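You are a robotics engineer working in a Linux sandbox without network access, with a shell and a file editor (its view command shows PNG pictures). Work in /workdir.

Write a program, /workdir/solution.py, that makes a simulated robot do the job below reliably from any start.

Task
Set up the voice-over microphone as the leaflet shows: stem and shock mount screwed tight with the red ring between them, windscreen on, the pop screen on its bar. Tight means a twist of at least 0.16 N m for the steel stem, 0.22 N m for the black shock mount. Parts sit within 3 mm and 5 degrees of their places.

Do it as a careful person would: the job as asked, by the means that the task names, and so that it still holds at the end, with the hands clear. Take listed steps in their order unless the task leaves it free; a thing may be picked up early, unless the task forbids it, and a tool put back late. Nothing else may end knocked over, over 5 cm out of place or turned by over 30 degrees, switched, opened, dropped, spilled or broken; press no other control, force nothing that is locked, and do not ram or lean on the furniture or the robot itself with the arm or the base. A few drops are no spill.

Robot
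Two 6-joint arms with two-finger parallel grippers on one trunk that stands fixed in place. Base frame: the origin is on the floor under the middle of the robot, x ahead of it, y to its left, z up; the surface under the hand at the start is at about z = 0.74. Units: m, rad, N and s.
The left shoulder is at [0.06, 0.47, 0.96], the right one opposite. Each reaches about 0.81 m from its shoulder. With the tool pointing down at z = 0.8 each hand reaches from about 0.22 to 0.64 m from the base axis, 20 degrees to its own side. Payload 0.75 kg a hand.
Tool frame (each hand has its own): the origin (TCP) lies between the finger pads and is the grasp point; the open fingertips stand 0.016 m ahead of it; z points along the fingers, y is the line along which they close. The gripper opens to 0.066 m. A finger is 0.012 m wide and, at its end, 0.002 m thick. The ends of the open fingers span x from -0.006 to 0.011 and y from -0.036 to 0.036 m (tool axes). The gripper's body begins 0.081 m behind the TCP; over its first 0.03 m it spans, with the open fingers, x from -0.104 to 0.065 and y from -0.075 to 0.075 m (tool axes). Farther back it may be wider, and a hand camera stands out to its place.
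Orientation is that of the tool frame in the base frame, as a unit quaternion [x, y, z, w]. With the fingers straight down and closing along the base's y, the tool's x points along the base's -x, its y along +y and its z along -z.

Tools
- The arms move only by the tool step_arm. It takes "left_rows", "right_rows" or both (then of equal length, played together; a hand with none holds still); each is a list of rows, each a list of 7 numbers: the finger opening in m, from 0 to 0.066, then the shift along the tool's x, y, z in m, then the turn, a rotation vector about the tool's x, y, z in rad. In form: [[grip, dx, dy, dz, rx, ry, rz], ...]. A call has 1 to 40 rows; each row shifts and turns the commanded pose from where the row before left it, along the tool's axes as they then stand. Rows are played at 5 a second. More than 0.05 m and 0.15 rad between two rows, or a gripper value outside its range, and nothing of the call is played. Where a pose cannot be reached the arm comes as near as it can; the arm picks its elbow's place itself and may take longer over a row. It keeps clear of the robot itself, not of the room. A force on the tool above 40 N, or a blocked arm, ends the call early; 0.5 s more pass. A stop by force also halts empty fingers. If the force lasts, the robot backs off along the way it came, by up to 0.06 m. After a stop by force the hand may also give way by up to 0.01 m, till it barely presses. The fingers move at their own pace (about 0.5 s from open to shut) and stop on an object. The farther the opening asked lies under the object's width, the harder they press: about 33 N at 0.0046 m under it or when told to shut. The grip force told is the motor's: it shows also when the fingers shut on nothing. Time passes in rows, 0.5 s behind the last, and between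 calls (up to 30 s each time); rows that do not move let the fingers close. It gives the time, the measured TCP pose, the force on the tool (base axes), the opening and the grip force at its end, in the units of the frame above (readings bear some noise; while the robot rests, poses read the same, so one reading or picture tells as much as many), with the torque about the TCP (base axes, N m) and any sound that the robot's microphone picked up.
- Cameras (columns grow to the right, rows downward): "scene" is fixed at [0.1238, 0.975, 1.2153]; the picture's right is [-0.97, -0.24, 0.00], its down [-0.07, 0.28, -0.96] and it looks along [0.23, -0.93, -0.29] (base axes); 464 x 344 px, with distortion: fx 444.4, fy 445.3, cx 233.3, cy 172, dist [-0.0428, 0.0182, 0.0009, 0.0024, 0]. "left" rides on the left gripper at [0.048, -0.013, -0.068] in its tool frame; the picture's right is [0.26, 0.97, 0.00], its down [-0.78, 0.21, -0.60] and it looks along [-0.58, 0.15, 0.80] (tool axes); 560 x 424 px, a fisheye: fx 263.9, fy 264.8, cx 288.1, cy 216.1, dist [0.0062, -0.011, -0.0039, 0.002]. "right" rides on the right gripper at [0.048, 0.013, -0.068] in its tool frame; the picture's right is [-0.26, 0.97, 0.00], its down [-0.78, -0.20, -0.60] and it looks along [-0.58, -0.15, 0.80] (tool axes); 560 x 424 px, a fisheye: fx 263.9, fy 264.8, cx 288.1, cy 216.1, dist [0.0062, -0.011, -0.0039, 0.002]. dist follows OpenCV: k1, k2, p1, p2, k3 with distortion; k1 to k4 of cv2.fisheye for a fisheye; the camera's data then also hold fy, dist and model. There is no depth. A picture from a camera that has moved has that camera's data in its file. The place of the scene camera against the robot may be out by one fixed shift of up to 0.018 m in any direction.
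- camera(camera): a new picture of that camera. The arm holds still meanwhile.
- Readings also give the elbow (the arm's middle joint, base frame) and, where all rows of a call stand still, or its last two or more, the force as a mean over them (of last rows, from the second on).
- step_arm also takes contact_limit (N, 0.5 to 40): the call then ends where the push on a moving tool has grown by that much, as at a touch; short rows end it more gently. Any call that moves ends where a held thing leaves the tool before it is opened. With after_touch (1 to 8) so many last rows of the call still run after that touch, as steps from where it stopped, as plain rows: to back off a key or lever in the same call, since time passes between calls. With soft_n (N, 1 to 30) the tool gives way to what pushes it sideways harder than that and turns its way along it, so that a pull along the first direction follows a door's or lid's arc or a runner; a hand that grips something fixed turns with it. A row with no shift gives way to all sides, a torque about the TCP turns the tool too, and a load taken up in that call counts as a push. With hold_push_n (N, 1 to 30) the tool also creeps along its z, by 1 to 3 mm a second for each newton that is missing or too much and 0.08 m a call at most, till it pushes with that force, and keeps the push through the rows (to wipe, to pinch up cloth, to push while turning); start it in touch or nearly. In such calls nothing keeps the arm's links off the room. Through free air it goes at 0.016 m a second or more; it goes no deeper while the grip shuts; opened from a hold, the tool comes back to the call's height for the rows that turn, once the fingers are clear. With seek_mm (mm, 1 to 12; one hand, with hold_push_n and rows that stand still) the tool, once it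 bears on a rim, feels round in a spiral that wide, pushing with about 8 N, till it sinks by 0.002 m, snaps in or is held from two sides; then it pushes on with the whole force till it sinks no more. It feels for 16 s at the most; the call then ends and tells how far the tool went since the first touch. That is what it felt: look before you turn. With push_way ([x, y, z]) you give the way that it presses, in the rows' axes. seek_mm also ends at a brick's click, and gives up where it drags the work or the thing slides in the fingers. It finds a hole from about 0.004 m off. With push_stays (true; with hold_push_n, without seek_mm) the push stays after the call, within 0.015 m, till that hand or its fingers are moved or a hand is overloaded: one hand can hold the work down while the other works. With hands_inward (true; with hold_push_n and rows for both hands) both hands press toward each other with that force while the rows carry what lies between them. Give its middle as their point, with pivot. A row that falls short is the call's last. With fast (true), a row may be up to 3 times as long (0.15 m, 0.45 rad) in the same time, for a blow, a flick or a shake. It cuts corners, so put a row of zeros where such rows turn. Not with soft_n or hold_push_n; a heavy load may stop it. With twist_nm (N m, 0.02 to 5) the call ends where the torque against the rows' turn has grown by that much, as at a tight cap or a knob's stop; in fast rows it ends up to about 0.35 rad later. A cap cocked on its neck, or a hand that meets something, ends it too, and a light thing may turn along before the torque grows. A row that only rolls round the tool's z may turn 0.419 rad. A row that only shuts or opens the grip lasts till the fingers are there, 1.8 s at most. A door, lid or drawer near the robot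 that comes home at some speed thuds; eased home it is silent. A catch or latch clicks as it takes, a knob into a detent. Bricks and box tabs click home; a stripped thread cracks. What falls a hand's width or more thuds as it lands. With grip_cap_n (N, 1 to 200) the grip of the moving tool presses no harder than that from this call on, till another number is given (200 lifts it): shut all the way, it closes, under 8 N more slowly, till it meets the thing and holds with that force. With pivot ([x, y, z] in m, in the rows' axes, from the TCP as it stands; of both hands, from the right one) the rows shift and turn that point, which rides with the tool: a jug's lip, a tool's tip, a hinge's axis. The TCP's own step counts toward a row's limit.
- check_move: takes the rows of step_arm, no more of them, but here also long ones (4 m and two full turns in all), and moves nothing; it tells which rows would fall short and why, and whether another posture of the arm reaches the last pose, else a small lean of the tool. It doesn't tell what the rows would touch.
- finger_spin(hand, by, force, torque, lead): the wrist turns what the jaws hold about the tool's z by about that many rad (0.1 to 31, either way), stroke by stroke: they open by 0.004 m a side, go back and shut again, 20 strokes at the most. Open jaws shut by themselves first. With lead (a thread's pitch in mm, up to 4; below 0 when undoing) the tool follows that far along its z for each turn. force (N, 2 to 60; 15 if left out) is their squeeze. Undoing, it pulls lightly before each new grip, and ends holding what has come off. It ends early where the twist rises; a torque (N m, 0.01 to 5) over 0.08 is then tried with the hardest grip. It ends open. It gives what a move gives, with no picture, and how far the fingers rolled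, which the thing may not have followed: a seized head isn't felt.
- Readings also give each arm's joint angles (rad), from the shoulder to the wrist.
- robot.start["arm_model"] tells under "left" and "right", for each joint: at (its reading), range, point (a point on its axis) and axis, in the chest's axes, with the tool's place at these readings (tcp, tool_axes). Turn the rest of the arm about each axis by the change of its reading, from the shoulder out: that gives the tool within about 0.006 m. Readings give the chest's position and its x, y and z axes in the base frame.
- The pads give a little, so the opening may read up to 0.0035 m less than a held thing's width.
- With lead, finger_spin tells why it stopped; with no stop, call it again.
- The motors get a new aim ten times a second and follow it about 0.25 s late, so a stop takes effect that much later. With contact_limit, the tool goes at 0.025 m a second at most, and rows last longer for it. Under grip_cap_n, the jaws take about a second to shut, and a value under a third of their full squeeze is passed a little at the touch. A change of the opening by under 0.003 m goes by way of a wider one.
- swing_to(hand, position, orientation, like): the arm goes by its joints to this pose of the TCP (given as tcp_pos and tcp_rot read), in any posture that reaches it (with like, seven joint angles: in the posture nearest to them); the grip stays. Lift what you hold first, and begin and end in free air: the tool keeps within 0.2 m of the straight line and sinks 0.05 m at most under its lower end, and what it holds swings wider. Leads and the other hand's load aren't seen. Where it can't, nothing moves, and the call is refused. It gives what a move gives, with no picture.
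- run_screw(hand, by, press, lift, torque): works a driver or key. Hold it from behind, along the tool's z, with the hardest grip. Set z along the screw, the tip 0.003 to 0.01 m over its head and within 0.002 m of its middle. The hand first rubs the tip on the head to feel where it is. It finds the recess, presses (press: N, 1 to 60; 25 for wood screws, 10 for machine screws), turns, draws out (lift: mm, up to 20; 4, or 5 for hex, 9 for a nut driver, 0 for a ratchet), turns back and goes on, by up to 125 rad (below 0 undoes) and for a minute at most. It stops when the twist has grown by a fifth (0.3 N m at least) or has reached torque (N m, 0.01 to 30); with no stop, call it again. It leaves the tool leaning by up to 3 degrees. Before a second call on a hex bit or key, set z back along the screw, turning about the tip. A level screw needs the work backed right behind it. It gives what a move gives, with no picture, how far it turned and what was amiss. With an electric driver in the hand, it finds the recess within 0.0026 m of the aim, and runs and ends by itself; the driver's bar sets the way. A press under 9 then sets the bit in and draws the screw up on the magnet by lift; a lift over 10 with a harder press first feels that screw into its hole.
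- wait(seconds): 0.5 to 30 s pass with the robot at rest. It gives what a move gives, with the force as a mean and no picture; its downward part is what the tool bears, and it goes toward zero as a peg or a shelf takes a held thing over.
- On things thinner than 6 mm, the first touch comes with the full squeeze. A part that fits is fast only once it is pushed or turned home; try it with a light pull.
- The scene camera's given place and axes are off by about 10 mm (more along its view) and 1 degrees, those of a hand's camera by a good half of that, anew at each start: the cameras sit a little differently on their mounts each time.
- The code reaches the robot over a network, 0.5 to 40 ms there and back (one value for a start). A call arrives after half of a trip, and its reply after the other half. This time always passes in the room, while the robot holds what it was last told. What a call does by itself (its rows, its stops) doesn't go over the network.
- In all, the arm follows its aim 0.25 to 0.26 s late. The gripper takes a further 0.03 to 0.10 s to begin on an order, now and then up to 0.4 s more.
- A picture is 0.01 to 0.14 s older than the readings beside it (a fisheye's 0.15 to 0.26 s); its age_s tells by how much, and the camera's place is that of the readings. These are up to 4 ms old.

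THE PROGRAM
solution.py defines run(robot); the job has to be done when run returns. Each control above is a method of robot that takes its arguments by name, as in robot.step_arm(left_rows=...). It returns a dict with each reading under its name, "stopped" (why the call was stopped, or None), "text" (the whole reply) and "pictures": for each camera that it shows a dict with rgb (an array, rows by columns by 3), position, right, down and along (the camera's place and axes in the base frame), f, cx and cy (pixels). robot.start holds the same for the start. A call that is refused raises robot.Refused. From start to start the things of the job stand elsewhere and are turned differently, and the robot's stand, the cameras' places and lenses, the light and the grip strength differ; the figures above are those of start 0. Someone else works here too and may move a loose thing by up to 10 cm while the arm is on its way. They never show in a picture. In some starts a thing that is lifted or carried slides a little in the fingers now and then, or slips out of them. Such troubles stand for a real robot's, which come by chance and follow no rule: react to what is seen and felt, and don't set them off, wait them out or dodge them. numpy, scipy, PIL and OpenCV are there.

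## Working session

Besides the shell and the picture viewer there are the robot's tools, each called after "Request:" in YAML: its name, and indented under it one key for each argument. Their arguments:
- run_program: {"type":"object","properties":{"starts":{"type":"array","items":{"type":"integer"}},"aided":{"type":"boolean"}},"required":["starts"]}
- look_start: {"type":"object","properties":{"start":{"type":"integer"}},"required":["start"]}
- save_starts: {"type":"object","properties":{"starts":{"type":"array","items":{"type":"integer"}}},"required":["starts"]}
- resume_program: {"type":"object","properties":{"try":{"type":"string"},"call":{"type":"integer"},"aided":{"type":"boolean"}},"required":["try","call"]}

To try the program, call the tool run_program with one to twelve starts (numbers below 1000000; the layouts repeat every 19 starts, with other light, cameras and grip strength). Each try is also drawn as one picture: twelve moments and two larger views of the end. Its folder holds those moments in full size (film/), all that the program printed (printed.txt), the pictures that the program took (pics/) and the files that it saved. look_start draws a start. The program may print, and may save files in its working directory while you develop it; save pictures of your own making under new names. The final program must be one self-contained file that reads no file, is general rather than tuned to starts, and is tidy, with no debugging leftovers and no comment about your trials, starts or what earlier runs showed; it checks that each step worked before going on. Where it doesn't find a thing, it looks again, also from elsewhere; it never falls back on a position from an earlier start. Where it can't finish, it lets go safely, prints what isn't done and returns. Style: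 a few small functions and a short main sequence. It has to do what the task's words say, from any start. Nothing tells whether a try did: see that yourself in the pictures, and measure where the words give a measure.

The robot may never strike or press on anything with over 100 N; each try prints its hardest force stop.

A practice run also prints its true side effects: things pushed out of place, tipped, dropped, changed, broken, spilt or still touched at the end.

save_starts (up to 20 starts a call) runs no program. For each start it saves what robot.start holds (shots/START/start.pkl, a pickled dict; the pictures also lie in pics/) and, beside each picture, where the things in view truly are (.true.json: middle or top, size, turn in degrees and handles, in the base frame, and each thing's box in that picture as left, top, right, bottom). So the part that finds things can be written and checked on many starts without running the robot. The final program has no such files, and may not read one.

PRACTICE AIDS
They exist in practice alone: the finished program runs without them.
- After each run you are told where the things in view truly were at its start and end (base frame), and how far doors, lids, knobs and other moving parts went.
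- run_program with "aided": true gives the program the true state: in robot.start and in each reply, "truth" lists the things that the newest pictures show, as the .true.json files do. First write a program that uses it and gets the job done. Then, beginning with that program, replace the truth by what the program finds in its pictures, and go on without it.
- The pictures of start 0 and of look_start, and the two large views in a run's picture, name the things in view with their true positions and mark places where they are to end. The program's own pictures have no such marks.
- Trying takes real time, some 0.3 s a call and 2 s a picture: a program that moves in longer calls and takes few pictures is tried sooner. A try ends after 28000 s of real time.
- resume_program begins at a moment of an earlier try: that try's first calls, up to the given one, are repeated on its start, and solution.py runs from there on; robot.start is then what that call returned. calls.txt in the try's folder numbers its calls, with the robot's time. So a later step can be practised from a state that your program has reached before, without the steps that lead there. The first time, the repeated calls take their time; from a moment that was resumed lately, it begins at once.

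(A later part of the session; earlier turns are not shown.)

View /workdir/pics/v.png

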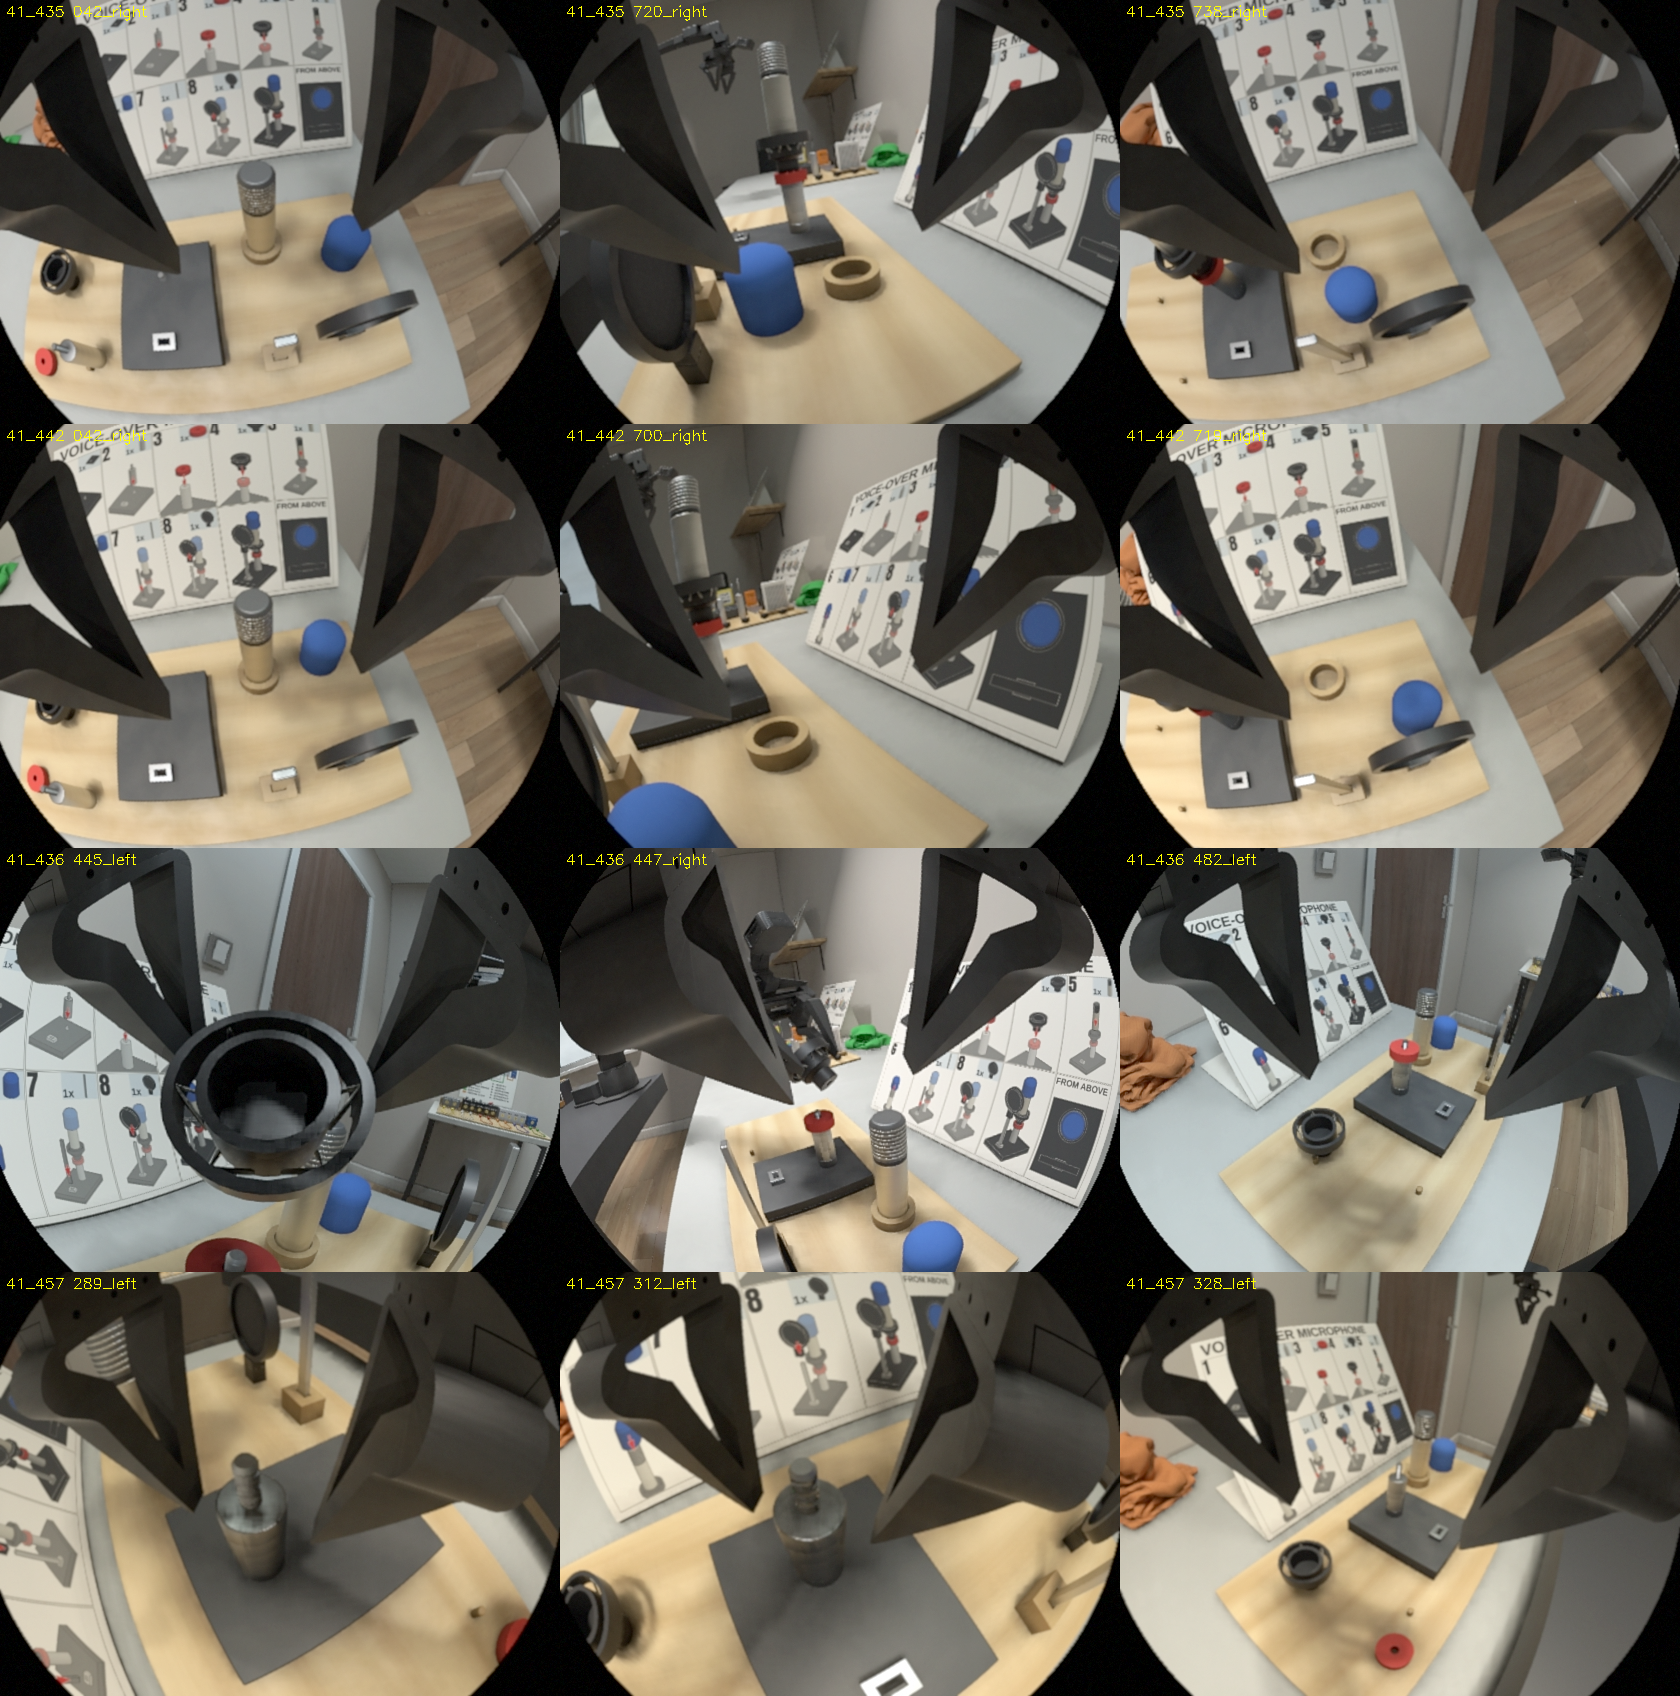

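View /workdir/runs/041_start457/film.png

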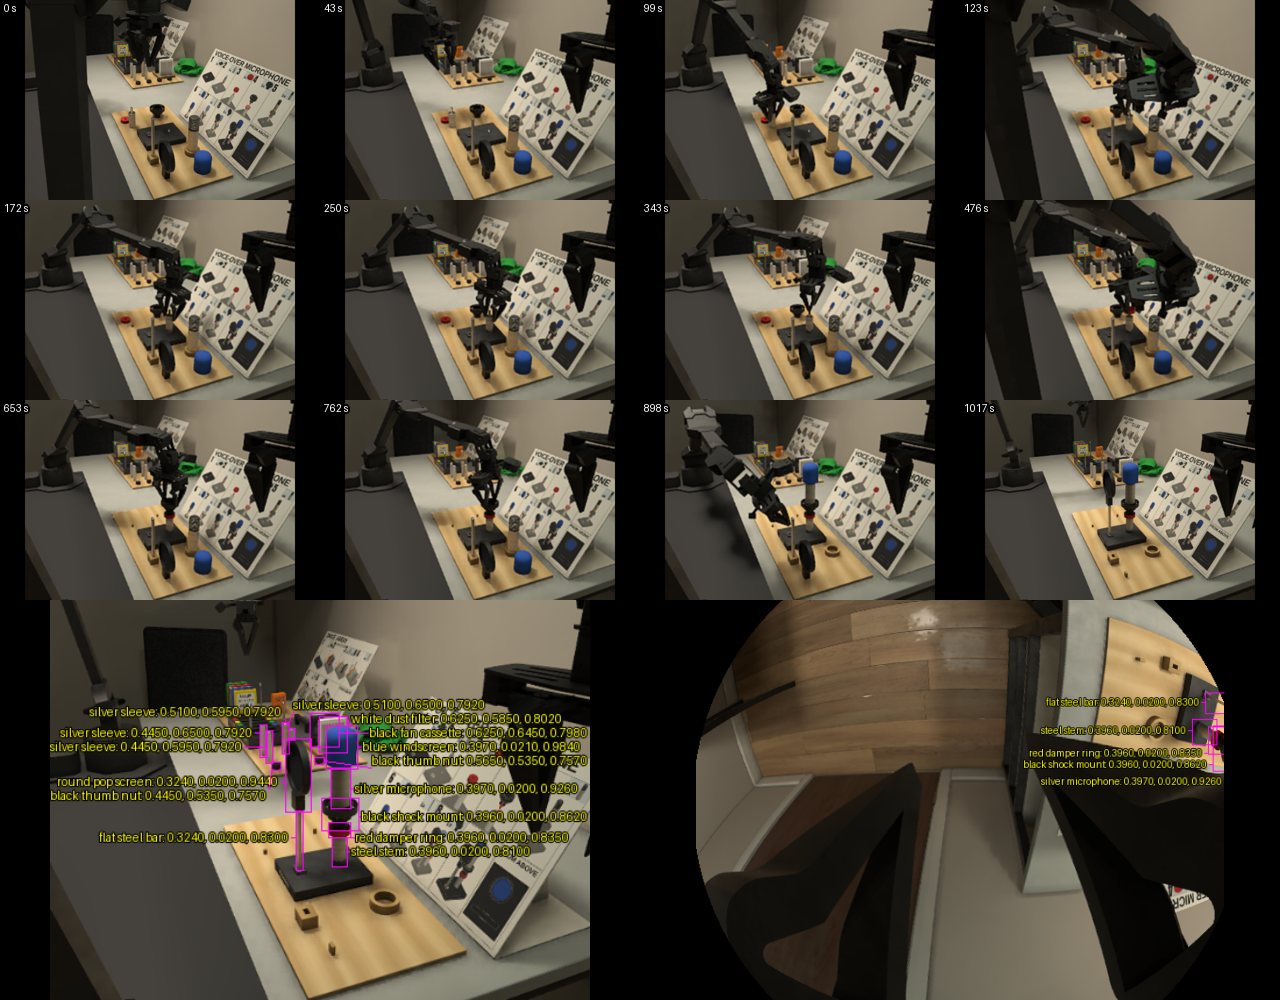

